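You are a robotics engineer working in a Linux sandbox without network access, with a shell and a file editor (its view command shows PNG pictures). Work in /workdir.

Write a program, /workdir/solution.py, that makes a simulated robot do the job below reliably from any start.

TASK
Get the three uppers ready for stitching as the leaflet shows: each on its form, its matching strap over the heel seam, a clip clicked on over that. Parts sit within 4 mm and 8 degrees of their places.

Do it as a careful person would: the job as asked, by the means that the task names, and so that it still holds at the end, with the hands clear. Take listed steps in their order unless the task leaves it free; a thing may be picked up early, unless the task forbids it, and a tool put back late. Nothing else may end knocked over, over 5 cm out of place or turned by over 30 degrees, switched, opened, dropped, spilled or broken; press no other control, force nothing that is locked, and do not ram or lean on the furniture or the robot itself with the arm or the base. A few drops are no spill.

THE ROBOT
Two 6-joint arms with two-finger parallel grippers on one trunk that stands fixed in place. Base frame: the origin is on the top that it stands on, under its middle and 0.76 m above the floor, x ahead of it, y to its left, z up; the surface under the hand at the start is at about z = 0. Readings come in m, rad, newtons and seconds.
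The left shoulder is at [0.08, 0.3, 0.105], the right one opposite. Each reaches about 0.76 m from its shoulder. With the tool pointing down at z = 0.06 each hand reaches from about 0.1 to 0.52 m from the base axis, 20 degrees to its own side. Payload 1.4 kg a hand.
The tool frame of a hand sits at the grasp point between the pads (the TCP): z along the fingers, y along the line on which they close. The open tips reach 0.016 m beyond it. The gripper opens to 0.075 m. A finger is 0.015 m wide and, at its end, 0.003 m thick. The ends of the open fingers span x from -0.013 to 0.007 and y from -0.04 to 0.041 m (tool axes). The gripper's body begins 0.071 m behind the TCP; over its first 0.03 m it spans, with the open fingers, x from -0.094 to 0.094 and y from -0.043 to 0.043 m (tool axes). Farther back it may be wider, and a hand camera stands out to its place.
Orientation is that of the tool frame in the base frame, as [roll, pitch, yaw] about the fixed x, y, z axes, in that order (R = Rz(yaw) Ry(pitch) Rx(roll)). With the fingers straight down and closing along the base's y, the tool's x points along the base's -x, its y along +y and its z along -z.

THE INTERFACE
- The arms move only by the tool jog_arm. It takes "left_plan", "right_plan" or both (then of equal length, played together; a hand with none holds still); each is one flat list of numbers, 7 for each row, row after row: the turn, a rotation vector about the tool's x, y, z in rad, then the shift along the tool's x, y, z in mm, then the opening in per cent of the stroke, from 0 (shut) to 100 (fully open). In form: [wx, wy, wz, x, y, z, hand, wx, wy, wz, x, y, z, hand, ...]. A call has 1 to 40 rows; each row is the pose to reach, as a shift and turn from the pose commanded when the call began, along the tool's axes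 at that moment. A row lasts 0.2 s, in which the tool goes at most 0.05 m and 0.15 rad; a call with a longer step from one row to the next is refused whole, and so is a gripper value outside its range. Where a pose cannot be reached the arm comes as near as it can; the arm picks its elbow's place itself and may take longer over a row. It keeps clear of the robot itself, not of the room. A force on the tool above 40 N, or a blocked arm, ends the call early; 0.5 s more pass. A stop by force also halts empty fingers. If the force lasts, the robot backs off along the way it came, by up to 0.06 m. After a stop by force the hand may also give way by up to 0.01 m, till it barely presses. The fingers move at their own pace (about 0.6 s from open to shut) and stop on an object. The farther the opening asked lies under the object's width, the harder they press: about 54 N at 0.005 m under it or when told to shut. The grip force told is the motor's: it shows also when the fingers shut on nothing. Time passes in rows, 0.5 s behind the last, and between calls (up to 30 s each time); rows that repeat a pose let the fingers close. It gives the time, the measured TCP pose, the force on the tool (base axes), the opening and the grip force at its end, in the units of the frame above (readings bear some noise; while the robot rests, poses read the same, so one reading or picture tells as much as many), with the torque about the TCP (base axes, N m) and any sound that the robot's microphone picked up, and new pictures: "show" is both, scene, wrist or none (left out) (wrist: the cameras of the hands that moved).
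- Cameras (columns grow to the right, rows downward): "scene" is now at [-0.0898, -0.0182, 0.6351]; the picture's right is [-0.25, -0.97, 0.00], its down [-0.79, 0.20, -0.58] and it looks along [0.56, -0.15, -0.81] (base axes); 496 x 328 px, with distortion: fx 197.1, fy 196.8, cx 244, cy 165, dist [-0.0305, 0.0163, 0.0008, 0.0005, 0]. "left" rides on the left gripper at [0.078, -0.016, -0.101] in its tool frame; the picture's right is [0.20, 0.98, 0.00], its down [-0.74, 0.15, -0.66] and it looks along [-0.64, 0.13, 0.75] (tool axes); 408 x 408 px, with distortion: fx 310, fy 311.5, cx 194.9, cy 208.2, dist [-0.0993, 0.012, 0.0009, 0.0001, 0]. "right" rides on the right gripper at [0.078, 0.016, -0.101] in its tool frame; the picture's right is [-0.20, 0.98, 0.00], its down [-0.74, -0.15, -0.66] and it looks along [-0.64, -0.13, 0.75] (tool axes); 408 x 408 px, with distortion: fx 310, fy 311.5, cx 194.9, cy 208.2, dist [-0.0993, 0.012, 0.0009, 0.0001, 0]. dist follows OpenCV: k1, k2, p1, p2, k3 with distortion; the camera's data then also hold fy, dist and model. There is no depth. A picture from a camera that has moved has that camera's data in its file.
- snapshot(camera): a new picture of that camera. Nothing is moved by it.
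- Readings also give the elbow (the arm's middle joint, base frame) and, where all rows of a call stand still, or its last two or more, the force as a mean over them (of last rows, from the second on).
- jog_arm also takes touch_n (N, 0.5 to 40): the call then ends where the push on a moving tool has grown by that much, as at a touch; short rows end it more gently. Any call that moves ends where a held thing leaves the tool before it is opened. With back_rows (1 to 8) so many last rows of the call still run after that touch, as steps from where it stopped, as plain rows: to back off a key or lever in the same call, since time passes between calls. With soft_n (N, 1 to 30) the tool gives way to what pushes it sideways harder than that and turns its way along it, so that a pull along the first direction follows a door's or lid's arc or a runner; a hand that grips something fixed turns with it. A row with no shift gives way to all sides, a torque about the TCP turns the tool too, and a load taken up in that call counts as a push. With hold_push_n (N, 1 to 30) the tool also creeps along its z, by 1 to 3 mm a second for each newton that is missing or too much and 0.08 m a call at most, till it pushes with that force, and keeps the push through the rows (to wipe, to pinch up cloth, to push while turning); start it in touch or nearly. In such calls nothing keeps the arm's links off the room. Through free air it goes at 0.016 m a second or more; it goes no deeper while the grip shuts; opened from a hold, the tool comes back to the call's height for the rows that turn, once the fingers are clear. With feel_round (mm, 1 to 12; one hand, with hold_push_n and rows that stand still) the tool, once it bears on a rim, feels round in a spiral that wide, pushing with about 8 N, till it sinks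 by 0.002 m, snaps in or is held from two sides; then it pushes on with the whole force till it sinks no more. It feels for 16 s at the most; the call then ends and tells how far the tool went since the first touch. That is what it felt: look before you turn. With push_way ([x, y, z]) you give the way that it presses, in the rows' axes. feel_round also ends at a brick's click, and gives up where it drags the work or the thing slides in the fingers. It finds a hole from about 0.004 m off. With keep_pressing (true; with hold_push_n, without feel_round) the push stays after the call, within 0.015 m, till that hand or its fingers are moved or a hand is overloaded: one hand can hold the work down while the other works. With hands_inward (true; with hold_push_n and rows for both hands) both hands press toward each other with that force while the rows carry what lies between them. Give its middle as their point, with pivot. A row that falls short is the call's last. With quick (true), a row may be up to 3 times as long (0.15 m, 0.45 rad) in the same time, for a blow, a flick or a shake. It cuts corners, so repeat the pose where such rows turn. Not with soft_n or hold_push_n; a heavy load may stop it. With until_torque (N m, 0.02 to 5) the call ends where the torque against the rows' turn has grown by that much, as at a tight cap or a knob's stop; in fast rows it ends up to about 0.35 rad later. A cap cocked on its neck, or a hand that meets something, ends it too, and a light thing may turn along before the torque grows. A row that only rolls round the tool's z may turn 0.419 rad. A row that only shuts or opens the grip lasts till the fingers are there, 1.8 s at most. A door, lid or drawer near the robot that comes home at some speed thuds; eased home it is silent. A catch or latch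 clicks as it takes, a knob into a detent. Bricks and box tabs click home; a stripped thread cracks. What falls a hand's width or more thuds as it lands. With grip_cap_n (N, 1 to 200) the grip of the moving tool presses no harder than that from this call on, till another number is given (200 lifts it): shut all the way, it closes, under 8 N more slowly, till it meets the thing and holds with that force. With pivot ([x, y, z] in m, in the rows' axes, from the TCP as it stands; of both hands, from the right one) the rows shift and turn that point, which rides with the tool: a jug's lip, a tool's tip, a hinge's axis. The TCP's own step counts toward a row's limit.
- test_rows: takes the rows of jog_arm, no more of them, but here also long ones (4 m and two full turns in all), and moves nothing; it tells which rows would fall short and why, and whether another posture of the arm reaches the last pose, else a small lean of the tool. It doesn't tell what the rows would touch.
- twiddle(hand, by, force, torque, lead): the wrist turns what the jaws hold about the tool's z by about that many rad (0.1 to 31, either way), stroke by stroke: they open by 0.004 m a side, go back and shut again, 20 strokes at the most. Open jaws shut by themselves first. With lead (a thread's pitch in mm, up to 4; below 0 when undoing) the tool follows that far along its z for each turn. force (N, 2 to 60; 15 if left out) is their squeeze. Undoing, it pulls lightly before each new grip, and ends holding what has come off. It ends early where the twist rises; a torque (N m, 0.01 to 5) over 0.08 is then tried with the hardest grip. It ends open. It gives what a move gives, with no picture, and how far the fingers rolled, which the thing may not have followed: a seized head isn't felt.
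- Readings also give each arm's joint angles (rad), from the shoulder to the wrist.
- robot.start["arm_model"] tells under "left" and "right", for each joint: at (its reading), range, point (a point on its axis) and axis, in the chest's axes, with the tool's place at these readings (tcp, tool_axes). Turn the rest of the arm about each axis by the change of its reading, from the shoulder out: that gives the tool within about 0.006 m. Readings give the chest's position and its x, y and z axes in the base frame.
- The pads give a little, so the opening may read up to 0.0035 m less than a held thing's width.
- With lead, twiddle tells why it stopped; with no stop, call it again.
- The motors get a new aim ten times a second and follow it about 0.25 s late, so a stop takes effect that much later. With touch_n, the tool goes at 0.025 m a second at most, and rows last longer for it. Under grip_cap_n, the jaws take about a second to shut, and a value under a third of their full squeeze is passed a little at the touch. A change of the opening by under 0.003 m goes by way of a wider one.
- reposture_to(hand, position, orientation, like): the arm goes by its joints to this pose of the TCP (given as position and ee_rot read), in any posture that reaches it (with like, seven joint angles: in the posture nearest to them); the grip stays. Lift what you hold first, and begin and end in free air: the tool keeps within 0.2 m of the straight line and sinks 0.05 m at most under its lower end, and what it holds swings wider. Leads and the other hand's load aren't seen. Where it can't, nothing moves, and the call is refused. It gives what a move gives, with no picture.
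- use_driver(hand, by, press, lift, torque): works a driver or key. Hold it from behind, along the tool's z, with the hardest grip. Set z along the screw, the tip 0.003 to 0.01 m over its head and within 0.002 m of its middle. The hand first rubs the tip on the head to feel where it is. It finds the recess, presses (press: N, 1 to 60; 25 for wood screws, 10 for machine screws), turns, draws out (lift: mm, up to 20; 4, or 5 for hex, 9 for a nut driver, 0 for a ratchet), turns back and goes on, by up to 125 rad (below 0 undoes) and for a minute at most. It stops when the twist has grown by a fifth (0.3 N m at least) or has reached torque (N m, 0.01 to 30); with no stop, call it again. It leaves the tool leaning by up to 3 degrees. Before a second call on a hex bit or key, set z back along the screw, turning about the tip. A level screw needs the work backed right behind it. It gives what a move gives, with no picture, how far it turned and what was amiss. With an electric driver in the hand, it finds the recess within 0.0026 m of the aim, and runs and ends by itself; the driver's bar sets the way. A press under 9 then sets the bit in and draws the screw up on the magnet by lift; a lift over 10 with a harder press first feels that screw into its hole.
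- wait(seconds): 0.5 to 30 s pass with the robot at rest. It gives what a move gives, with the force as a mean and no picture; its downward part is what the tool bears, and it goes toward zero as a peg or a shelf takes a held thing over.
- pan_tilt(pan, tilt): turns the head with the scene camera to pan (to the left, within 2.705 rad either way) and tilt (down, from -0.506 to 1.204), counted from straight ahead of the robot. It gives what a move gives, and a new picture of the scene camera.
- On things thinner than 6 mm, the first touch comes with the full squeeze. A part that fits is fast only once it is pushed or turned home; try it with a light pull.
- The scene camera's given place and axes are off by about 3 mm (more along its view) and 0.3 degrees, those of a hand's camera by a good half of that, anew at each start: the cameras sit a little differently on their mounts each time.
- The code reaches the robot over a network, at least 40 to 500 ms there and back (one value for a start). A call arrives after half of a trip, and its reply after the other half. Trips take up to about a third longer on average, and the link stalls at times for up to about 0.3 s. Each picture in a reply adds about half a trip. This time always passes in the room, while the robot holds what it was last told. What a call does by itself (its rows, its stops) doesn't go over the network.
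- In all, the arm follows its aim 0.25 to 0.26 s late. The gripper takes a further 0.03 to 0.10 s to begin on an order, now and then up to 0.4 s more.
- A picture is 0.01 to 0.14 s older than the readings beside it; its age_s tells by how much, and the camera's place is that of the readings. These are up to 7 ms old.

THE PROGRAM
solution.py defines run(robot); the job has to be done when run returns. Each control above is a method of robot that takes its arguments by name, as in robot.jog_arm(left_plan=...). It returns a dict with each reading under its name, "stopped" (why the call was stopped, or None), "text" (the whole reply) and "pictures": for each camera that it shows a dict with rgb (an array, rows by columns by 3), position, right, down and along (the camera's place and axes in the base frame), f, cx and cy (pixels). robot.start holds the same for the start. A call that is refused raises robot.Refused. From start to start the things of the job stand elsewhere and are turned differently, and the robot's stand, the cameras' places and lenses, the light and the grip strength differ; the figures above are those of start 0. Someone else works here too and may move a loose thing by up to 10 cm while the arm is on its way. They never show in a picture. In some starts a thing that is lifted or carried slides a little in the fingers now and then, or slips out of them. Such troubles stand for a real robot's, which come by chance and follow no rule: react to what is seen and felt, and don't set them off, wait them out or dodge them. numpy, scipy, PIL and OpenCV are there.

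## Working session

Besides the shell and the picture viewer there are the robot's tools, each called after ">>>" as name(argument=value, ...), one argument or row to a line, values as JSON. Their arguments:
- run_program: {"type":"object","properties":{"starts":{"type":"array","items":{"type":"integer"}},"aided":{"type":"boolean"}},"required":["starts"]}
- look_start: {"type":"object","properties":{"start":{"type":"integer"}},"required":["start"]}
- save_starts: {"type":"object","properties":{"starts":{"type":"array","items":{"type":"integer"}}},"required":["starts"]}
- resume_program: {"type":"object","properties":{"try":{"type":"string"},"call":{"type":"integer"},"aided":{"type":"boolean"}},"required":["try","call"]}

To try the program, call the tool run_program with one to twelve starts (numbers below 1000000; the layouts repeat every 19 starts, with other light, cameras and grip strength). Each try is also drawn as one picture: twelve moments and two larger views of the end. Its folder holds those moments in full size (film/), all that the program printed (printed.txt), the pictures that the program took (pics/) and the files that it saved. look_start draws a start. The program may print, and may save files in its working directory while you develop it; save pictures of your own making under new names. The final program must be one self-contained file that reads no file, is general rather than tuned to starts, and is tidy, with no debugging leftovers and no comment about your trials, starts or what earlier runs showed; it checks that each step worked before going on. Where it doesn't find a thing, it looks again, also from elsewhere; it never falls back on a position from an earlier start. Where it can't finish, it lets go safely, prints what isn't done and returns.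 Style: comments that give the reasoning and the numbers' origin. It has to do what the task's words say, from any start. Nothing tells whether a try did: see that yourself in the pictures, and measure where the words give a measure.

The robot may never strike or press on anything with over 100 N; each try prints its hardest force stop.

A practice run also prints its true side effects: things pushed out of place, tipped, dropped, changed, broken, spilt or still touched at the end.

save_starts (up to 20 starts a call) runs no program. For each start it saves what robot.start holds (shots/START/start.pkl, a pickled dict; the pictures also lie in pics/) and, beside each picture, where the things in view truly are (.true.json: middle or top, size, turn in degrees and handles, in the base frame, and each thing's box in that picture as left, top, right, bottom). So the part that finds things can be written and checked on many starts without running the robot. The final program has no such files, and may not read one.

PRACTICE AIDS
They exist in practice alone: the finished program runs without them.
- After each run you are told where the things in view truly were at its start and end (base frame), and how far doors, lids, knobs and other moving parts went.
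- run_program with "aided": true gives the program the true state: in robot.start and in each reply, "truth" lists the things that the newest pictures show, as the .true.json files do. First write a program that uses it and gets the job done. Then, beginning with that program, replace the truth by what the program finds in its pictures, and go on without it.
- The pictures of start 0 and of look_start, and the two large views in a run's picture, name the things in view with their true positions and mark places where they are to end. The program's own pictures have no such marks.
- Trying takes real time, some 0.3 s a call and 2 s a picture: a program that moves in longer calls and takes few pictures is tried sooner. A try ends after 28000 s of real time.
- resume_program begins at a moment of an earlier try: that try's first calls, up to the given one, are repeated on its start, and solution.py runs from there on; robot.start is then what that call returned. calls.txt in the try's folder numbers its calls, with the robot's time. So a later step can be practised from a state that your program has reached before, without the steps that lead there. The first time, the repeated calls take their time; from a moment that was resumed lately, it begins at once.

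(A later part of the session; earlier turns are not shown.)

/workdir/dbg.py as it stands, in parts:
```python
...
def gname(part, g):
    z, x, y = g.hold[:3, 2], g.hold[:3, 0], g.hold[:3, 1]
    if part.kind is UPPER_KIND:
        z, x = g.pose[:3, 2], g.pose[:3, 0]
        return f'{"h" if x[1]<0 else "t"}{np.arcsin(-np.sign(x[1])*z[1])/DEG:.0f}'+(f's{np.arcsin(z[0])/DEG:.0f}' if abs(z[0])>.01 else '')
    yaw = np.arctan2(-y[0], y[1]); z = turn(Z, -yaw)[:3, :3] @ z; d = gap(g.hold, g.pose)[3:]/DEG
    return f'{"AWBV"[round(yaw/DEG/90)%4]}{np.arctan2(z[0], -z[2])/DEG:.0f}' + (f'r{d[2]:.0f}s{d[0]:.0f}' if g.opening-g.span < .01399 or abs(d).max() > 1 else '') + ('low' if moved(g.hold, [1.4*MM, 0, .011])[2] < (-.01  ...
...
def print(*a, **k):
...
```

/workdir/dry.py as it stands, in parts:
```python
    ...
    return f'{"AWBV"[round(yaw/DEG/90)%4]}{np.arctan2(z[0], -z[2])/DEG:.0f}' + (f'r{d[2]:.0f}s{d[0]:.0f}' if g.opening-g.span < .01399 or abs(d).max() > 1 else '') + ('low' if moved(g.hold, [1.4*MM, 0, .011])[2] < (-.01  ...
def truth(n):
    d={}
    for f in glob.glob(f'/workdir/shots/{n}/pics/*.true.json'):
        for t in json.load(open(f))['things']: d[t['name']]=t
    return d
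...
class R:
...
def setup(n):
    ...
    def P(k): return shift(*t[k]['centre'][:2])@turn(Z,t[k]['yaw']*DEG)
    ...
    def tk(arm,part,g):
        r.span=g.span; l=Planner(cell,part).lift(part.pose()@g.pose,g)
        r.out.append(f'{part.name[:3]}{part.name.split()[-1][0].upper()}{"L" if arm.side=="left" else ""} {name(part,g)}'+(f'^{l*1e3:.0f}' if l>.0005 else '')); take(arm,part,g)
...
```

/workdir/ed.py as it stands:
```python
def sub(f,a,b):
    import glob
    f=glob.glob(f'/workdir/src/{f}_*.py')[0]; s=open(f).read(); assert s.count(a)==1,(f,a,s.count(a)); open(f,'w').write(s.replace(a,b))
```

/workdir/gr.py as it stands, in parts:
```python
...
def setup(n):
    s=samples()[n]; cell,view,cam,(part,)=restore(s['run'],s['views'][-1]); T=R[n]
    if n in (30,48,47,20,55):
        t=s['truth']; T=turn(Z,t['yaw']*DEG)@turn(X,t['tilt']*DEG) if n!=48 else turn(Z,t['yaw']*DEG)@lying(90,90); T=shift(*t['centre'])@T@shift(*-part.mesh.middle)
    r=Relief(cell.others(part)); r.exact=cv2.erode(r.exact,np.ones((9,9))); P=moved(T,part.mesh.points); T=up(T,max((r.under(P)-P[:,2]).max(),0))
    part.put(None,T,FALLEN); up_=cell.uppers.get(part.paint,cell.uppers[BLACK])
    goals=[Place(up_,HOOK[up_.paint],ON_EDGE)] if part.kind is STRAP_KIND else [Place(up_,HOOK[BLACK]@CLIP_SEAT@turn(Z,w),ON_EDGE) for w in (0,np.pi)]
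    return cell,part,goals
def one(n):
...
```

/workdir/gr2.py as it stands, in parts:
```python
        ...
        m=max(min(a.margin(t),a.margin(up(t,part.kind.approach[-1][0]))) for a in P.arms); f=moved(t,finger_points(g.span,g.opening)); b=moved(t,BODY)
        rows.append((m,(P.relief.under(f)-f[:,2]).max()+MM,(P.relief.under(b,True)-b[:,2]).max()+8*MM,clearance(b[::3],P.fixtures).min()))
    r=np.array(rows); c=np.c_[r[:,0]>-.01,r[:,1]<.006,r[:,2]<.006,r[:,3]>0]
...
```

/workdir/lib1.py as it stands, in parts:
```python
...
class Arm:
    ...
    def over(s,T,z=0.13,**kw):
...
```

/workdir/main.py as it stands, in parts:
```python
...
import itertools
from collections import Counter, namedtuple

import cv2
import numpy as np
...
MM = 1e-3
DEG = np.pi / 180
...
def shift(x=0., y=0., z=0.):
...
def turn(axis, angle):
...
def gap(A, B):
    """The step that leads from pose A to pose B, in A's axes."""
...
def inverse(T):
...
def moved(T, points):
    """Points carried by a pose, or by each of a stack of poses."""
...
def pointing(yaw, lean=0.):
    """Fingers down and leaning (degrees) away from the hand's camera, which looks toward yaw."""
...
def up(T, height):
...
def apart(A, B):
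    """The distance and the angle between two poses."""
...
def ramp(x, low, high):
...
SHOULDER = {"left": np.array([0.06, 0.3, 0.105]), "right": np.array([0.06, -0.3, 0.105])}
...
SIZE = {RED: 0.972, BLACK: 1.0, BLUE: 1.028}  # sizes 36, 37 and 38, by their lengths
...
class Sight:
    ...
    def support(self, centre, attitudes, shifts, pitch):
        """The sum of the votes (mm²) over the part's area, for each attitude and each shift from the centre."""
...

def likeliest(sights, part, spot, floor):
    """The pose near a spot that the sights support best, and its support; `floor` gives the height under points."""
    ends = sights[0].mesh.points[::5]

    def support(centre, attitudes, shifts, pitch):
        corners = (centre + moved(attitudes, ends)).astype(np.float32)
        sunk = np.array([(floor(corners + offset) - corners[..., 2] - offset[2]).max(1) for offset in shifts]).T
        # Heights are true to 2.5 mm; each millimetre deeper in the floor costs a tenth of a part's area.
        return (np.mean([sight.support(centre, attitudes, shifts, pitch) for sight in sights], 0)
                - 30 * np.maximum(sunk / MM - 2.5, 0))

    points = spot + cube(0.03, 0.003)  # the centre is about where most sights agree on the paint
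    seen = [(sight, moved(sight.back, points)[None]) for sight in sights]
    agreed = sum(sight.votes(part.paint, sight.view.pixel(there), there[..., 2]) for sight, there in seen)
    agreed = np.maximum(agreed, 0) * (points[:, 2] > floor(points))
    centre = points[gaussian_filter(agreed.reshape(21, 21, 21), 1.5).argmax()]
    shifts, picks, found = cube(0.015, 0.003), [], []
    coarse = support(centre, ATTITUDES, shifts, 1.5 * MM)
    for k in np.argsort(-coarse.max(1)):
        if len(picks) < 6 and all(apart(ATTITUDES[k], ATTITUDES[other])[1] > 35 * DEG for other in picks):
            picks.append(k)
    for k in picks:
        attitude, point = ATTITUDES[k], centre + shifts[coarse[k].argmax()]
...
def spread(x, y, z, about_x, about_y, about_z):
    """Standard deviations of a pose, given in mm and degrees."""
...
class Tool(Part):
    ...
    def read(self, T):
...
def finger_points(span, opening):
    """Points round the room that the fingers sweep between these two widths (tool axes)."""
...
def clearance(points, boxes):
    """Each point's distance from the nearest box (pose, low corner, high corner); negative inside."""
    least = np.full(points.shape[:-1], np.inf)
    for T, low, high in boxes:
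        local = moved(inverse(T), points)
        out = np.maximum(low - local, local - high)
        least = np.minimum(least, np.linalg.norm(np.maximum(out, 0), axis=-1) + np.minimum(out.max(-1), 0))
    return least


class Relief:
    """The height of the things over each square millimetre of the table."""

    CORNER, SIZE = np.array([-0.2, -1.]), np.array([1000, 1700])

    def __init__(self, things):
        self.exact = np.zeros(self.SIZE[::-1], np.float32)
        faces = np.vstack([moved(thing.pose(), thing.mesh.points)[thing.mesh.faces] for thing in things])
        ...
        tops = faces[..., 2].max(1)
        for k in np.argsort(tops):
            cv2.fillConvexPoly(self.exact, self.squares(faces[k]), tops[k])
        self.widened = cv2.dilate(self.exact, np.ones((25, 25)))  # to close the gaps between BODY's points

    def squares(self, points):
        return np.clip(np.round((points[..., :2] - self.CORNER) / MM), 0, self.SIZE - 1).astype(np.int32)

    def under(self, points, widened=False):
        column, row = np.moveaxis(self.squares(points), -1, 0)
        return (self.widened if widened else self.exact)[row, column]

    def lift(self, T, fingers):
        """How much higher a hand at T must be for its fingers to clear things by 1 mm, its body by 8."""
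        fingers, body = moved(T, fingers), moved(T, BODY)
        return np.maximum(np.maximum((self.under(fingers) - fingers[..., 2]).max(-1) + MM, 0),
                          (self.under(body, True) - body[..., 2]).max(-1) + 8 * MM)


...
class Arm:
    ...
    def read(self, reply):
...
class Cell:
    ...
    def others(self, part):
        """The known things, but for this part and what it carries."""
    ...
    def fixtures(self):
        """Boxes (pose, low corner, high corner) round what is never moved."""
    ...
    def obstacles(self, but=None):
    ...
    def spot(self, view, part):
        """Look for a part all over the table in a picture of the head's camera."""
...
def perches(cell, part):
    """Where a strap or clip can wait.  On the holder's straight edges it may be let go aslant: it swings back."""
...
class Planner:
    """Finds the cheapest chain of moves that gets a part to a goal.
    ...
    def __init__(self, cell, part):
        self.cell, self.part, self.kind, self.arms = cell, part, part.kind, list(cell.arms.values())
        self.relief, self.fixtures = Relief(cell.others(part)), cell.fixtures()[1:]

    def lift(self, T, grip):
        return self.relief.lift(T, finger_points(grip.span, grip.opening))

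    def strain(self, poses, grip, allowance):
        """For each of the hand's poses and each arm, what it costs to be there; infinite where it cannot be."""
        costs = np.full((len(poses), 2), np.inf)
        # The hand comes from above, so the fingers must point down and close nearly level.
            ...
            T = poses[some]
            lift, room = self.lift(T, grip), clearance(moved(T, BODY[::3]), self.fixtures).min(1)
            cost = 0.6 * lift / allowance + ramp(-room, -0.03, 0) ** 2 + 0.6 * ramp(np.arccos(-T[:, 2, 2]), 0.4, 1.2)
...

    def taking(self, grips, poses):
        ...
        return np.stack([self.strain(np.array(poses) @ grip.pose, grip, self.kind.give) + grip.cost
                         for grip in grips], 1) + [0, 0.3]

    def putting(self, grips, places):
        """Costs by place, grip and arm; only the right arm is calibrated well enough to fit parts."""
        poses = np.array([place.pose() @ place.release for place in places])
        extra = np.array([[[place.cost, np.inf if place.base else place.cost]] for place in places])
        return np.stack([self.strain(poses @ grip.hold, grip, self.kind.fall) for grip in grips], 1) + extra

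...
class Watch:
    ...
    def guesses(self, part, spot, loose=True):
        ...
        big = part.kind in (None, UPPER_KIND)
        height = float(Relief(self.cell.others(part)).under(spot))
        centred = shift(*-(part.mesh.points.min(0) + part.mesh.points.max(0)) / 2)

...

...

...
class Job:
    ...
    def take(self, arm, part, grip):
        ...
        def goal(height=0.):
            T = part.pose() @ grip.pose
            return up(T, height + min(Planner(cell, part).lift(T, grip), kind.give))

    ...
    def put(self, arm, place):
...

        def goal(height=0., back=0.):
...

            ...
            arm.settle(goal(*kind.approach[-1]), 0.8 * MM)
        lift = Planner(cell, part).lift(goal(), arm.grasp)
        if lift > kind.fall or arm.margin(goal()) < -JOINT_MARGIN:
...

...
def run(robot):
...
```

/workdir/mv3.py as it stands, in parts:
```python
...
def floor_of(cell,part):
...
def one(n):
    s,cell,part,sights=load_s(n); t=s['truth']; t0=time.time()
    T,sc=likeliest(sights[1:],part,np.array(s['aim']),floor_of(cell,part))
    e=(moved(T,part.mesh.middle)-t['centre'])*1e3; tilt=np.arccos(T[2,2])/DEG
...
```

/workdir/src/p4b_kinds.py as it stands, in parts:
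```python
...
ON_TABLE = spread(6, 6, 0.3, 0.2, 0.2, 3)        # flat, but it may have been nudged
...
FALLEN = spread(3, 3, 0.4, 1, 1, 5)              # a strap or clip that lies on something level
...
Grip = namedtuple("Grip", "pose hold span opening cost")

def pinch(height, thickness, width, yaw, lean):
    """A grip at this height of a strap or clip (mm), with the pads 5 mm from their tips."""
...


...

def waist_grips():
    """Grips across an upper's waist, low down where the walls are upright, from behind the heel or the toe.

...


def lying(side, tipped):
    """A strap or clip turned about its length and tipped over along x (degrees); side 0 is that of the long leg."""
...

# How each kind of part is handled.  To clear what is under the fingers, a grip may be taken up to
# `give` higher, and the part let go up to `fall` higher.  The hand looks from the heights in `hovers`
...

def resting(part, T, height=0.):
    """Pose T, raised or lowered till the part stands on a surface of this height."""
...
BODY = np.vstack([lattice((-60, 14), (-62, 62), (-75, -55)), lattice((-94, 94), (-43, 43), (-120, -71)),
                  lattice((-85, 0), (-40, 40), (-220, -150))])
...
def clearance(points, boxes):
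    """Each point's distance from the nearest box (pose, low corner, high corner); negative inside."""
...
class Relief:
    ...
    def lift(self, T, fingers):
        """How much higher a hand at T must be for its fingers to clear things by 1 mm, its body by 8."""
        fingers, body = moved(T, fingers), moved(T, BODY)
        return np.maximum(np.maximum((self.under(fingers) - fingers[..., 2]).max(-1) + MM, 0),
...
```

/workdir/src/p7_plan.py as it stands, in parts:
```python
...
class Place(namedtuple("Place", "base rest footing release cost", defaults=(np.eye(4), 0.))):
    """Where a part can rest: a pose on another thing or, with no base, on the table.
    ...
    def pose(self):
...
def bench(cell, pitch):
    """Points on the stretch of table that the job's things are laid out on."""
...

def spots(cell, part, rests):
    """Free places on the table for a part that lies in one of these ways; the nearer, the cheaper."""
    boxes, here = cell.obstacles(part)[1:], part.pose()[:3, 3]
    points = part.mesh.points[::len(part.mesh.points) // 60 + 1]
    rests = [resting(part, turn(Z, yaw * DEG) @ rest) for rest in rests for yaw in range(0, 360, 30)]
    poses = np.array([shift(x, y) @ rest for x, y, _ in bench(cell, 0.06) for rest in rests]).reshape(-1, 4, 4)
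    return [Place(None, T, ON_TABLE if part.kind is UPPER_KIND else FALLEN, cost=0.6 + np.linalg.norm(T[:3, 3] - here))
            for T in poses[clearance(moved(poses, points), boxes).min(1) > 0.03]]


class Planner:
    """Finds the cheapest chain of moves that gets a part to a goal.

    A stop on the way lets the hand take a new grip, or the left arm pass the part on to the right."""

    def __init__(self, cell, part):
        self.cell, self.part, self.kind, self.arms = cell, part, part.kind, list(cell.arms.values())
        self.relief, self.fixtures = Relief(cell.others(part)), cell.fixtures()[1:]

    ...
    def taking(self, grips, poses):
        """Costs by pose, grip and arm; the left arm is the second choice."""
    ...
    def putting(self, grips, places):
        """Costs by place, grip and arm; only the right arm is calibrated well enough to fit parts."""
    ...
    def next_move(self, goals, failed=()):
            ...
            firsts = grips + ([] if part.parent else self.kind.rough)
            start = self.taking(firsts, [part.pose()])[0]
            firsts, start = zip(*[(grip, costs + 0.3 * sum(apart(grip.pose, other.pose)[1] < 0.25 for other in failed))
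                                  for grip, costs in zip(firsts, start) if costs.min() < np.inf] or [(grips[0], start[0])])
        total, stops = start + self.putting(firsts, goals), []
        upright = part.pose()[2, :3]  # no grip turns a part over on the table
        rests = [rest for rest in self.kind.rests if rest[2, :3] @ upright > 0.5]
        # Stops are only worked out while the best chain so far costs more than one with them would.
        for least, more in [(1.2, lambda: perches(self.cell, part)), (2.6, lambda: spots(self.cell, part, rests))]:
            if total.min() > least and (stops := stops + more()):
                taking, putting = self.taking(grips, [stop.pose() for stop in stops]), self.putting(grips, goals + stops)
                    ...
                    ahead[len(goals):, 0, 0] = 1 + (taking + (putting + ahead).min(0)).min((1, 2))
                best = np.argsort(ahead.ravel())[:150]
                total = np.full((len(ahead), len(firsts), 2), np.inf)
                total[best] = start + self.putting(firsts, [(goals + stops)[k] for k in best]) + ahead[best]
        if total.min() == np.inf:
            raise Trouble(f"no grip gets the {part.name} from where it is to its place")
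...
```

```bash
cd /workdir; cat > e1.py <<'EOF'
from ed import sub
s=open('src/p4b_kinds.py').read()
a=s.index('def pinch('); b=s.index('def waist_grips')
s=s[:a]+'''PAD = shift(1.4 * MM, 0, 11 * MM)  # where the pads take small parts: 5 mm from their tips


def pinch(height, thickness, width, yaw, lean):
    """A grip at this height of a strap or clip (mm), across its thickness or its width."""
    T = up(pointing(yaw, lean) @ inverse(PAD), height * MM)
    span = (width if yaw % 180 else thickness) * MM
    # At a lean of -35 degrees the camera looks down the part's length and sees next to nothing of it.
    return Grip(T, T, span, span + 14 * MM,
                abs(lean - 10) / 150 + 0.3 * (yaw % 180 > 0) + 3 * ramp(-abs(lean + 35), -35, 0) ** 2)


def top_pinches(section, shoulder=-np.inf):
    """Grips near the top, with the pads above a thicker `shoulder` (mm).

    Those across the width and those that lean far get a fallen part upright again."""
    grips, pad = [], MM * np.array([(-3.8, 0, 15.9), (6.6, 0, 15.9), (6.9, 0, 4), (-14.6, 0, 4)])  # its last 12 mm
    for yaw, lean in itertools.product((0, 180, 90, 270), [*range(-60, 61, 5), -70, 70, -80, 80, -95, 95]):
        grip = pinch(*section, yaw, lean)
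        T = up(grip.pose, 0 if yaw % 180 else max(0, shoulder * MM - moved(grip.pose, pad)[:, 2].min()))
        grips.append(grip._replace(pose=T, hold=T))
    return grips


def side_pinches(*sections):
    """Grips from all sides at these sections."""
    return [pinch(*section, yaw, lean) for section in sections for yaw in (0, 180, 90, 270) for lean in range(-180, 180, 15)]


def end_pinches(top, bottom, sides):
    """Grips from end to end (mm), coming from these sides (degrees; 0 is that of the long leg).

    They take a part that lies along a wall, and can roll it over."""
    poses = [shift(z=(top + bottom) / 2 * MM) @ turn(Z, side * DEG) @ turn(X, 90 * DEG) @ pointing(yaw) @ inverse(PAD)
             for side in sides for yaw in (0, 180)]
    return [Grip(T, T, (top - bottom) * MM, (top - bottom + 12) * MM, 1) for T in poses]


def roughened(grips):
    """These grips opened less, off centre, or askew so that the closing pads turn the part: for tight corners."""
    changes = [(twist, 0, 0) for twist in (0, 17, -17, 34, -34)] + [(0, 20, 0), (0, -20, 0), (0, 0, 4), (0, 0, -4)]
    rough = []
    for grip, (twist, slant, aside) in itertools.product(grips, changes):
        hold, askew = grip.hold @ shift(aside * MM), abs(twist) + abs(slant)
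        if askew < 20 or grip.span < 0.02:  # a long part would slip off the pads
            rough.append(Grip(hold @ PAD @ turn(Z, twist * DEG) @ turn(X, slant * DEG) @ inverse(PAD), hold, grip.span,
                              grip.span + (7 + askew / 4) * MM, 1 + askew / 60 + abs(aside) / 10 + 10 * grip.span))
    return rough


'''+s[b:]
a=s.index('# How each kind'); b=s.index('def resting')
s=s[:a]+'''@dataclass(eq=False)
class Kind:
    """How a kind of part is handled."""

    grips: list
    rough: list      # more grips, for a part that has fallen
    give: float      # to clear what is under the fingers, a grip may be taken so much higher
    fall: float      # and the part let go so much higher
    hovers: tuple    # the heights from which the hand looks before it takes the part
    approach: list   # and each (height, way back from the toe) from which it looks before it lowers it
    stride: float    # how far it is lowered in one call
    slip: np.ndarray  # how it may shift in the hand
    rests: list      # how it can lie on the table
    rolls: tuple = (0,)  # by how many degrees about its length it may be off that when it is let go


UPPER_KIND = Kind(waist_grips(), [], 16 * MM, 16 * MM, (0.065, 0.042), [(0.035, 0), (0.018, 0)], 4 * MM,
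                  spread(2, 0.5, 3, 1.5, 2.5, 1.5), [np.eye(4)])
# The long leg goes down outside the heel first and then comes in, till the short one is over the rim.
STRAP_KIND = Kind(top_pinches((-4.3, 8.4, 15)),
                  roughened(side_pinches((-4.3, 8.4, 15), (-11, 8.5, 15), (-17, 8.7, 15))
                            + end_pinches(1.9, -44, range(-105, 106, 15)) + end_pinches(1.9, -22, range(150, 211, 15))),
                  6 * MM, 13 * MM, (0.04, 0.018), [(0.057, 0.006), (0.028, 0.004), (0.027, 0)], 2.5 * MM,
                  spread(0.4, 0.3, 2, 1.5, 3, 1.5), [lying(90, 90), lying(-90, 90), lying(0, 88.5), lying(180, 93)])
# The pads take the tab and stay 2.8 mm clear of the bow.  A clip on its face must be rolled onto its side first.
CLIP_ENDS = end_pinches(14.9, -16.5, range(0, 360, 15))
CLIP_KIND = Kind(top_pinches((9, 4.9, 12), shoulder=4.5) + CLIP_ENDS,
                 roughened(side_pinches((10, 4.9, 12), (-4, 13.2, 13)) + CLIP_ENDS),
                 6 * MM, 5 * MM, (0.04, 0.016), [(0.035, 0), (0.02, 0)], 2 * MM, spread(0.4, 0.3, 2, 1.5, 3, 1.5),
                 [lying(90, 90), lying(-90, 90), lying(0, 104), lying(180, 104), lying(0, 0)], (0, 25, -25))


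'''+s[b:]
open('src/p4b_kinds.py','w').write(s)
sub('p1','from collections import Counter, namedtuple\n','from collections import Counter, namedtuple\nfrom dataclasses import dataclass\n')
s=open('src/p7_plan.py').read()
a=s.index('def spots'); b=s.index('class Planner')
s=s[:a]+'''def spots(cell, part, rests):
    """Free places on the table for a part that lies in one of these ways; the nearer, the cheaper."""
    boxes, here, big = cell.obstacles(part)[1:], part.pose()[:3, 3], part.kind is UPPER_KIND
    points = bench(cell, 0.06)
    if not big:  # a dozen that leave room for the hand, where the right arm moves most freely
        points = points[clearance(points, boxes) > 0.06]
        points = points[np.argsort(abs(np.linalg.norm(points - SHOULDER["right"], axis=1) - 0.3))[:12]]
    places, outline = [], part.mesh.points[::len(part.mesh.points) // 60 + 1]
    for rest, yaw, roll in itertools.product(rests, range(0, 360, 30), part.kind.rolls):
        T = resting(part, turn(Z, yaw * DEG) @ rest)
        release = inverse(T) @ resting(part, T @ turn(Z, roll * DEG))
        poses = np.array([shift(x, y) @ T for x, y, _ in points]).reshape(-1, 4, 4)
        places += [Place(None, T, ON_TABLE if big else FALLEN, release, 0.6 + np.linalg.norm(T[:3, 3] - here) + abs(roll) / 100)
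                   for T in poses[clearance(moved(poses, outline), boxes).min(1) > 0.03]]
    return places


'''+s[b:]
open('src/p7_plan.py','w').write(s)
sub('p7','''            start = self.taking(firsts, [part.pose()])[0]
            firsts, start = zip(*[(grip, costs + 0.3 * sum(apart(grip.pose, other.pose)[1] < 0.25 for other in failed))
                                  for grip, costs in zip(firsts, start) if costs.min() < np.inf] or [(grips[0], start[0])])
''','''            start = self.taking(firsts, [part.pose()])[0]
            for k in np.flatnonzero(start.min(1) < np.inf):
                start[k] += 0.3 * sum(apart(firsts[k].pose, other.pose)[1] < 0.25 for other in failed)
            best = np.argsort(start.min(1))[:np.clip(np.sum(start.min(1) < np.inf), 1, 120)]
            firsts, start = [firsts[k] for k in best], start[best]
''')
sub('p7','''        upright = part.pose()[2, :3]  # no grip turns a part over on the table
        rests = [rest for rest in self.kind.rests if rest[2, :3] @ upright > 0.5]
''','''        upright = part.pose()[2, :3]  # no grip turns a part right over on the table
        rests = [rest for rest in self.kind.rests if rest[2, :3] @ upright > -0.3]
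''')
sub('p7','''                best = np.argsort(ahead.ravel())[:150]
                total = np.full((len(ahead), len(firsts), 2), np.inf)
                total[best] = start + self.putting(firsts, [(goals + stops)[k] for k in best]) + ahead[best]
''','''                total = start + self.putting(firsts, goals + stops) + ahead
''')
sub('p7','''            if total.min() > least and (stops := stops + more()):''','''            if start.min() < np.inf and total.min() > least and (stops := stops + more()):''')
sub('p5','''        fingers, body = moved(T, fingers), moved(T, BODY)''','''        fingers, body = moved(T, fingers), moved(T, BODY)''')
s=open('dry.py').read()
a=s.index("    yaw = np.arctan2(-y[0]"); b=s.index('def truth')
new='''    if abs(y[2]) > .9: return f'E{np.arctan2(-z[0], z[1])/DEG:.0f}' + (f'r{gap(g.hold, g.pose)[5]/DEG:.0f}' if apart(g.hold, g.pose)[1] > .1 else '')
'''
s=s[:a]+new+s[a:]; open('dry.py','w').write(s)
s=open('dbg.py').read(); a=s.index("    yaw = np.arctan2(-y[0]"); s=s[:a]+new+s[a:]; open('dbg.py','w').write(s)
EOF
python3 e1.py; python3 build.py; time OMP_NUM_THREADS=1 timeout 570 python3 gr.py 0 2 6 10 11 22 23 24 25 26 28 33 35 53 62 65 67 68 20 55
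```

```text
unused ['Sight', 'likeliest', 'poses', 'shifts']
0s rV-105r0s0low^4>tab 6.0 | 2s NONE [ 238. -558.   17.] | 6s NONE [ 214. -350.   18.] | 10c NONE [ 269. -239.   35.] 18s | 11s NONE [ 317. -333.   33.] | 22c NONE [ 238. -199.   20.] 32s | 23s rA63r17s0low^3>tab 7.1 | 24s rV-30r0s0^0>hold 3.2 | 25c NONE [ 222. -293.   19.] 28s | 26c NONE [ 108. -678.    6.] 36s | 28s rV90r0s0low^0>tab 6.3 | 33s NONE [ 280. -340.   34.] | 35s rV105r0s-20low^2>tab 6.3 | 53s NONE [ 221. -285.   34.] | 62c rA90r0s0low^0>tab 4.6 51s | 65s rA63r0s0low^2>tab 6.8 | 67c rB61r0s0low^6>tab 6.0 45s | 68c NONE [ 245. -553.   18.] 35s | 20c NONE [ 107. -339.    7.] | 55c NONE [ 111. -286.    7.]Traceback (most recent call last):
  File "/workdir/e1.py", line 132, in <module>
    sub('p5','''        fingers, body = moved(T, fingers), moved(T, BODY)''','''        fingers, body = moved(T, fingers), moved(T, BODY)''')
    ~~~^^^^^^^^^^^^^^^^^^^^^^^^^^^^^^^^^^^^^^^^^^^^^^^^^^^^^^^^^^^^^^^^^^^^^^^^^^^^^^^^^^^^^^^^^^^^^^^^^^^^^^^^^^^^^^^^^^^^^^^^^^^^^^^^^^^^^^
  File "/workdir/ed.py", line 3, in sub
    f=glob.glob(f'/workdir/src/{f}_*.py')[0]; s=open(f).read(); assert s.count(a)==1,(f,a,s.count(a)); open(f,'w').write(s.replace(a,b))
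                                                                       ^^^^^^^^^^^^^
AssertionError: ('/workdir/src/p5_motion.py', '        fingers, body = moved(T, fingers), moved(T, BODY)', 0)

real	2m56.287s
user	5m8.203s
sys	0m15.018s
```

```bash
cd /workdir; cat > e1.py <<'EOF'
from ed import sub
s=open('dry.py').read()
a=s.index("    yaw = np.arctan2(-y[0]")
new='''    if abs(y[2]) > .9: return f'E{np.arctan2(-z[0], z[1])/DEG:.0f}' + (f'r{gap(g.hold, g.pose)[5]/DEG:.0f}' if apart(g.hold, g.pose)[1] > .1 else '')
'''
s=s[:a]+new+s[a:]; open('dry.py','w').write(s)
s=open('dbg.py').read(); a=s.index("    yaw = np.arctan2(-y[0]"); s=s[:a]+new+s[a:]; open('dbg.py','w').write(s)
EOF
python3 e1.py; ls src; cat > t.py <<'EOF'
from gr import *
import cProfile,pstats
for n in (26,):
    cell,part,goals=setup(n); P=Planner(cell,part); G=part.kind.grips
    tk=P.taking(G,[part.pose()])[0]; pe=perches(cell,part); pt=P.putting(G,pe).min(0)
    print(' take',[gname(part,g) for g,c in zip(G,tk) if c.min()<np.inf])
    print(' perch',[gname(part,g) for g,c in zip(G,pt) if c.min()<np.inf and gname(part,g)[0] in 'AB'])
    for r in part.kind.rests[:3]:
        sp=spots(cell,part,[r]); tk=P.taking(G,[s.pose() for s in sp]).min(0);  pt=P.putting(G,sp).min(0)
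        print(' table',len(sp),'take',*[gname(part,g) for g,c in zip(G,tk) if c[0]<np.inf],'put',*[gname(part,g) for g,c in zip(G,pt) if c[0]<np.inf])
EOF
python3 t.py; python3 gr2.py 2 6 33 53
```

```text
p1_geom.py
p2_shapes.py
p3_vision.py
p4_belief.py
p4b_kinds.py
p5_motion.py
p6_cell.py
p7_plan.py
p8_watch.py
p9_job.py
 take ['V95', 'E180']
 perch ['A-60', 'A-55', 'A-50', 'A-45', 'A-40', 'A-35', 'A-30', 'A-25', 'A-20', 'A-15', 'A-10', 'A-5', 'A0', 'A5', 'A10', 'A15', 'A20', 'A25', 'A30', 'A35', 'A40', 'A45', 'A50', 'A55', 'A60', 'A-70', 'A70', 'A-80', 'A80', 'A95', 'B-60', 'B-55', 'B-50', 'B-45', 'B-40', 'B-35', 'B-30', 'B-25', 'B-20', 'B-15', 'B-10', 'B-5', 'B0', 'B5', 'B10', 'B15', 'B20', 'B25', 'B30', 'B35', 'B40', 'B45', 'B50', 'B55', 'B60', 'B-70', 'B70', 'B-80', 'B80', 'B95']
 table 432 take A-60 A-55 A-50 A-70 A-80 A-95 B50 B55 B60 B70 B80 B95 E60 E60 E75 E75 E90 E90 E105 E105 E120 E120 put A-60 A-55 A-50 A-70 A-80 A-95 B50 B55 B60 B70 B80 B95 E30 E30 E45 E45 E60 E60 E75 E75 E90 E90 E105 E105 E120 E120 E135 E135 E150 E150
 table 432 take A50 A55 A60 A70 A80 A95 B-60 B-55 B-50 B-70 B-80 B-95 E-120 E-120 E-105 E-105 E-90 E-90 E-75 E-75 E-60 E-60 put A50 A55 A60 A70 A80 A95 B-60 B-55 B-50 B-70 B-80 B-95 E-150 E-150 E-135 E-135 E-120 E-120 E-105 E-105 E-90 E-90 E-75 E-75 E-60 E-60 E-45 E-45 E-30 E-30
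 table 432 take W-70 W-80 W-95 V70 V80 V95 E180 E-180 put W-70 W-80 W-95 V70 V80 V95 E135 E135 E150 E150 E165 E165 E-165 E-165 E-150 E-150 E-135 E-135
2 of 604 reach/fing/body/room [259   0 277 602] all but one [0, 164, 0, 0] least finger lift 9.3
6 of 604 reach/fing/body/room [466  25 147 561] all but one [7, 104, 0, 4] least finger lift 41.9
33 of 574 reach/fing/body/room [265   0 261 527] all but one [0, 160, 0, 0] least finger lift 12.0
53 of 950 reach/fing/body/room [595  26 524 746] all but one [6, 259, 0, 6] least finger lift 20.2
```

```bash
cd /workdir; cat > e1.py <<'EOF'
from ed import sub
sub('p4b','''    poses = [shift(z=(top + bottom) / 2 * MM) @ turn(Z, side * DEG) @ turn(X, 90 * DEG) @ pointing(yaw) @ inverse(PAD)
             for side in sides for yaw in (0, 180)]''','''    poses = [shift(z=(top + bottom) / 2 * MM) @ turn(Z, side * DEG) @ turn(X, 90 * DEG) @ pointing(yaw, 0)
             @ inverse(PAD) @ shift(z=-2.5 * MM) for side in sides for yaw in (0, 180)]''')
sub('p4b','''    def lift(self, T, fingers):
        """How much higher a hand at T must be for its fingers to clear things by 1 mm, its body by 8."""
        fingers, body = moved(T, fingers), moved(T, BODY)
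        return np.maximum(np.maximum((self.under(fingers) - fingers[..., 2]).max(-1) + MM, 0),
                          (self.under(body, True) - body[..., 2]).max(-1) + 8 * MM)
''','''    def sunk(self, points, relief=None):
        """How deep the deepest of each set of points lies in things; negative if all are clear."""
        column, row = np.moveaxis(self.squares(points), -1, 0)
        return ((self.exact if relief is None else relief)[row, column] - points[..., 2]).max(-1)

    def lift(self, T, grip):
        """How much higher a hand at T must be for its fingers to clear things by 1 mm, its body by 8."""
        return np.maximum(np.maximum(self.sunk(moved(T, finger_points(grip.span, grip.opening))) + MM, 0),
                          self.sunk(moved(T, BODY), self.widened) + 8 * MM)
''')
sub('p4b','''    def under(self, points, widened=False):
        column, row = np.moveaxis(self.squares(points), -1, 0)
        return (self.widened if widened else self.exact)[row, column]

    def sunk(self, points, relief=None):
        """How deep the deepest of each set of points lies in things; negative if all are clear."""
        column, row = np.moveaxis(self.squares(points), -1, 0)
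        return ((self.exact if relief is None else relief)[row, column] - points[..., 2]).max(-1)
''','''    def sunk(self, points, heights):
        """How deep the deepest of each set of points lies under these heights; negative if all are above."""
        flat = (points[..., :2].reshape(-1, points.shape[-2], 2).astype(np.float32) - self.CORNER) * np.float32(1 / MM)
        return (cv2.remap(heights, flat, None, cv2.INTER_NEAREST).reshape(points.shape[:-1]) - points[..., 2]).max(-1)
''')
sub('p4b','''self.sunk(moved(T, finger_points(grip.span, grip.opening))) + MM''','''self.sunk(moved(T, finger_points(grip.span, grip.opening)), self.exact) + MM''')
sub('p4b','''    CORNER, SIZE = np.array([-0.2, -1.]), np.array([1000, 1700])
''','''    CORNER = np.float32([-0.2, -1])
''')
sub('p4b','''np.zeros(self.SIZE[::-1], np.float32)''','''np.zeros((1700, 1000), np.float32)''')
sub('p4b','''self.squares(faces[k]), tops[k])''','''np.round((faces[k, :, :2] - self.CORNER) / MM).astype(np.int32), tops[k])''')
sub('p4b','''

    def squares(self, points):
        return np.clip(np.round((points[..., :2] - self.CORNER) / MM), 0, self.SIZE - 1).astype(np.int32)
''','''
        self.narrowed = cv2.erode(self.exact, np.ones((9, 9)))  # what a fallen part surely lies on, not beside
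''')
sub('p3','''    """The pose near a spot that the sights support best, and its support; `floor` gives the height under points."""''','''    """The pose near a spot and above the relief that the sights support best, and its support."""''')
sub('p3','spot, floor):','spot, relief):')
sub('p3','''        corners = (centre + moved(attitudes, ends)).astype(np.float32)
        sunk = np.array([(floor(corners + offset) - corners[..., 2] - offset[2]).max(1) for offset in shifts]).T
''','''        corners = centre + moved(attitudes, ends)
        sunk = np.array([relief.sunk(corners + offset, relief.narrowed) for offset in shifts]).T
''')
sub('p3','(points[:, 2] > floor(points))','(relief.sunk(points[:, None], relief.narrowed) < 0)')
sub('p7','''        self.cell, self.part, self.kind, self.arms = cell, part, part.kind, list(cell.arms.values())
        self.relief, self.fixtures = Relief(cell.others(part)), cell.fixtures()[1:]

    def lift(self, T, grip):
        return self.relief.lift(T, finger_points(grip.span, grip.opening))
''','''        self.cell, self.part, self.kind = cell, part, part.kind
        self.relief, self.fixtures = Relief(cell.others(part)), cell.fixtures()[1:]
        # Only the right arm is calibrated well enough to take small parts and to fit any.
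        self.arms = list(cell.arms.values())[:1 + (part.kind is UPPER_KIND)]
''')
sub('p7','np.full((len(poses), 2), np.inf)','np.full((len(poses), len(self.arms)), np.inf)')
sub('p7','self.lift(T, grip), clearance','self.relief.lift(T, grip), clearance')
sub('p7','for grip in grips], 1) + [0, 0.3]','for grip in grips], 1) + 0.3 * np.arange(len(self.arms))')
sub('p7','''        """Costs by place, grip and arm; only the right arm is calibrated well enough to fit parts."""''','''        """Costs by place, grip and arm."""''')
sub('p7','''[[[place.cost, np.inf if place.base else place.cost]] for place in places])''','''[[[place.cost, np.inf if place.base else place.cost][:len(self.arms)]] for place in places])''')
sub('p9','min(Planner(cell, part).lift(T, grip), kind.give)','min(Relief(cell.others(part)).lift(T, grip), kind.give)')
sub('p9','Planner(cell, part).lift(goal(), arm.grasp)','Relief(cell.others(part)).lift(goal(), arm.grasp)')
sub('p8','''        height = float(Relief(self.cell.others(part)).under(spot))
''','''        relief = Relief(self.cell.others(part))
        height = float(relief.sunk(spot[None], relief.exact) + spot[2])
''')
EOF
python3 e1.py; python3 build.py
sed -i 's/Planner(cell,part).lift(/Relief(cell.others(part)).lift(/g' dry.py
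python3 - <<'EOF'
import re
s=open('gr.py').read(); s=s.replace("r.exact=cv2.erode(r.exact,np.ones((9,9))); P=moved(T,part.mesh.points); T=up(T,max((r.under(P)-P[:,2]).max(),0))","T=up(T,max(r.sunk(moved(T,part.mesh.points),r.narrowed),0))").replace('P.lift(','P.relief.lift('); open('gr.py','w').write(s)
s=open('gr2.py').read(); s=s.replace("(P.relief.under(f)-f[:,2]).max()","P.relief.sunk(f,P.relief.exact)").replace("(P.relief.under(b,True)-b[:,2]).max()","P.relief.sunk(b,P.relief.widened)"); open('gr2.py','w').write(s)
s=open('mv3.py').read(); s=s.replace("floor_of(cell,part))","Relief(cell.others(part)))"); open('mv3.py','w').write(s)
EOF
cat > t.py <<'EOF'
from gr import *
import cProfile,pstats
cProfile.run('print(one(26))','/tmp/p'); pstats.Stats('/tmp/p').sort_stats('tottime').print_stats(8)
EOF
OMP_NUM_THREADS=1 python3 t.py | cut -c1-150 | grep -v '^$' | head -30;  time OMP_NUM_THREADS=1 timeout 570 python3 gr.py 0 2 6 10 11 22 23 25 33 62 65 67 68
```

```text
unused ['Sight', 'likeliest', 'poses', 'shifts']
26c rV105r0s0low^0>tab 8.7 19s
Mon Dec 21 20:55:17 2026    /tmp/p
         1021865 function calls (1021718 primitive calls) in 19.781 seconds
   Ordered by: internal time
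   List reduced from 440 to 8 due to restriction <8>
   ncalls  tottime  percall  cumtime  percall filename:lineno(function)
    29845    5.131    0.000    5.131    0.000 {method 'reduce' of 'numpy.ufunc' objects}
     9693    4.916    0.001    4.940    0.001 /workdir/main.py:64(moved)
      977    2.368    0.002    9.533    0.010 /workdir/main.py:904(clearance)
     1667    1.589    0.001    3.269    0.002 /workdir/main.py:929(sunk)
    14713    0.947    0.000    0.947    0.000 {method 'astype' of 'numpy.ndarray' objects}
     1667    0.609    0.000    0.609    0.000 {remap}
     8810    0.432    0.000    0.432    0.000 {Rodrigues}
0s rV-105r0s0low^4>tab 6.0 | 2s NONE [ 238. -558.   17.] | 6s NONE [ 214. -350.   18.] | 10c rV-90r17s-0low^1>tab 9.3 | 11s NONE [ 317. -333.   33.] | 22c rE15^3>tab 9.4 20s | 23s rE-0r17^0>tab 6.7 | 25c rE0^4>tab 9.6 20s | 33s NONE [ 280. -340.   34.] | 62c rE-90^0>tab 4.6 27s | 65s rE-0^0>tab 6.5 | 67c rE150^4>tab 5.5 28s | 68c rV105r17s0low^1>tab 9.0 23s
real	1m21.425s
user	2m29.866s
sys	0m3.:00s
```

```bash
cd /workdir; cat > e1.py <<'EOF'
from ed import sub
sub('p4b','''    least = np.full(points.shape[:-1], np.inf)
    for T, low, high in boxes:
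        local = moved(inverse(T), points)
        out = np.maximum(low - local, local - high)
        least = np.minimum(least, np.linalg.norm(np.maximum(out, 0), axis=-1) + np.minimum(out.max(-1), 0))
    return least
''','''    least, columns = np.inf, points.reshape(-1, 3).T.copy()
    for T, low, high in boxes:
        out = abs(T[:3, :3].T @ (columns - moved(T, (low + high) / 2)[:, None])) - (high - low)[:, None] / 2
        least = np.minimum(least, np.linalg.norm(np.maximum(out, 0), axis=0) + np.minimum(out.max(0), 0))
    return least.reshape(points.shape[:-1])
''')
EOF
python3 e1.py; python3 build.py; cat > t.py <<'EOF'
from gr import *
for n in (11,6):
    cell,part,goals=setup(n); P=Planner(cell,part); G=part.kind.grips+part.kind.rough; print(n,part.pose()[2,:3]*10)
    tk=P.taking(G,[part.pose()])[0]; F=[g for g,c in zip(G,tk) if c.min()<np.inf]
    print(' take',[gname(part,g) for g in F])
    if F:
      for r in part.kind.rests:
        sp=spots(cell,part,[r]); pt=P.putting(F,sp).min(0); G=part.kind.grips;  tk=P.taking(G,[s.pose() for s in sp]).min(0)
        print(r[2,:3]*10,' table',len(sp),'put',*[gname(part,g) for g,c in zip(F,pt) if c[0]<np.inf],'take',*[gname(part,g) for g,c in zip(G,tk) if c[0]<np.inf])
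      pt=P.putting(G,perches(cell,part)).min(0); print([gname(part,g) for g,c in zip(G,pt) if c[0]<np.inf and gname(part,g)[0] in 'VW'])
      pt=P.putting(G,goals).min(0); print([gname(part,g) for g,c in zip(G,pt) if c[0]<np.inf])
EOF
python3 t.py
```

```text
unused ['Sight', 'likeliest', 'poses', 'shifts']
11 [-0. 10.  0.]
 take ['V75r0s0', 'V90r0s0', 'V90r-17s-0', 'V90r0s0', 'V90r0s0', 'V105r0s0', 'V105r-17s0', 'V105r0s0', 'V105r0s0', 'V75r0s0low', 'V75r0s0low', 'V90r0s0low', 'V90r-17s-0low', 'V90r0s0low', 'V90r0s0', 'V105r0s0low', 'V105r-17s0low', 'V105r0s0low', 'V105r0s0', 'V120r0s0', 'V75r0s0low', 'V75r0s0low', 'V75r0s0low', 'V90r0s0low', 'V90r0s0low', 'V90r0s0low', 'V105r0s0low', 'V105r0s0low', 'V105r0s0low', 'V120r0s0low', 'E150', 'E150r-17', 'E150', 'E150', 'E165', 'E165r17', 'E165r-17', 'E165', 'E165', 'E180', 'E180', 'E-180', 'E-180r-17', 'E-180', 'E-165', 'E-165r17', 'E-165r-17', 'E-165', 'E-165', 'E-150', 'E-150']
[10.  0.  0.]  table 135 put take A-60 A-55 A-50 A-70 A-80 A-95 B50 B55 B60 B70 B80 B95
[-10.   0.   0.]  table 133 put take A50 A55 A60 A70 A80 A95 B-60 B-55 B-50 B-70 B-80 B-95
[-0. 10.  0.]  table 133 put V75r0s0 V90r0s0 V90r-17s-0 V90r0s0 V90r0s0 V105r0s0 V105r-17s0 V105r0s0 V105r0s0 V75r0s0low V75r0s0low V90r0s0low V90r-17s-0low V90r0s0low V90r0s0 V105r0s0low V105r-17s0low V105r0s0low V105r0s0 V120r0s0 V75r0s0low V75r0s0low V75r0s0low V90r0s0low V90r0s0low V90r0s0low V105r0s0low V105r0s0low V105r0s0low V120r0s0low E150 E150r-17 E150 E150 E165 E165r17 E165r-17 E165 E165 E180 E180 E-180 E-180r-17 E-180 E-165 E-165r17 E-165r-17 E-165 E-165 E-150 E-150 take W-60 W-55 W-50 W-45 W-70 W-80 W-95 V50 V55 V60 V70 V80 V95
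[  0. -10.  -1.]  table 133 put take W55 W60 W70 W80 W95 V-60 V-55 V-70 V-80 V-95
['W-30', 'W-25', 'W-20', 'W-15', 'W-10', 'W-5', 'W0', 'W5', 'W10', 'W15', 'W20', 'W25', 'W30', 'W35', 'W40', 'W45', 'W50', 'W55', 'W60', 'W70', 'V-60', 'V-55', 'V-50', 'V-45', 'V-40', 'V-35', 'V-30', 'V-25', 'V-20', 'V-15']
['A-40', 'A-35', 'A-30', 'A-25', 'A-20', 'A-15', 'A-10', 'A-5', 'A0', 'A5', 'A10', 'B-40', 'B-35', 'B-30', 'B-25', 'B-20', 'B-15', 'B-10', 'B-5', 'B0', 'B5', 'B10', 'B15', 'B20', 'B25', 'B30', 'B35', 'B40', 'W-30', 'W-25', 'W-20', 'W-15', 'W-10', 'W-5', 'W0', 'W5', 'W10', 'W15', 'W20']
6 [  0. -10.  -1.]
 take []
```

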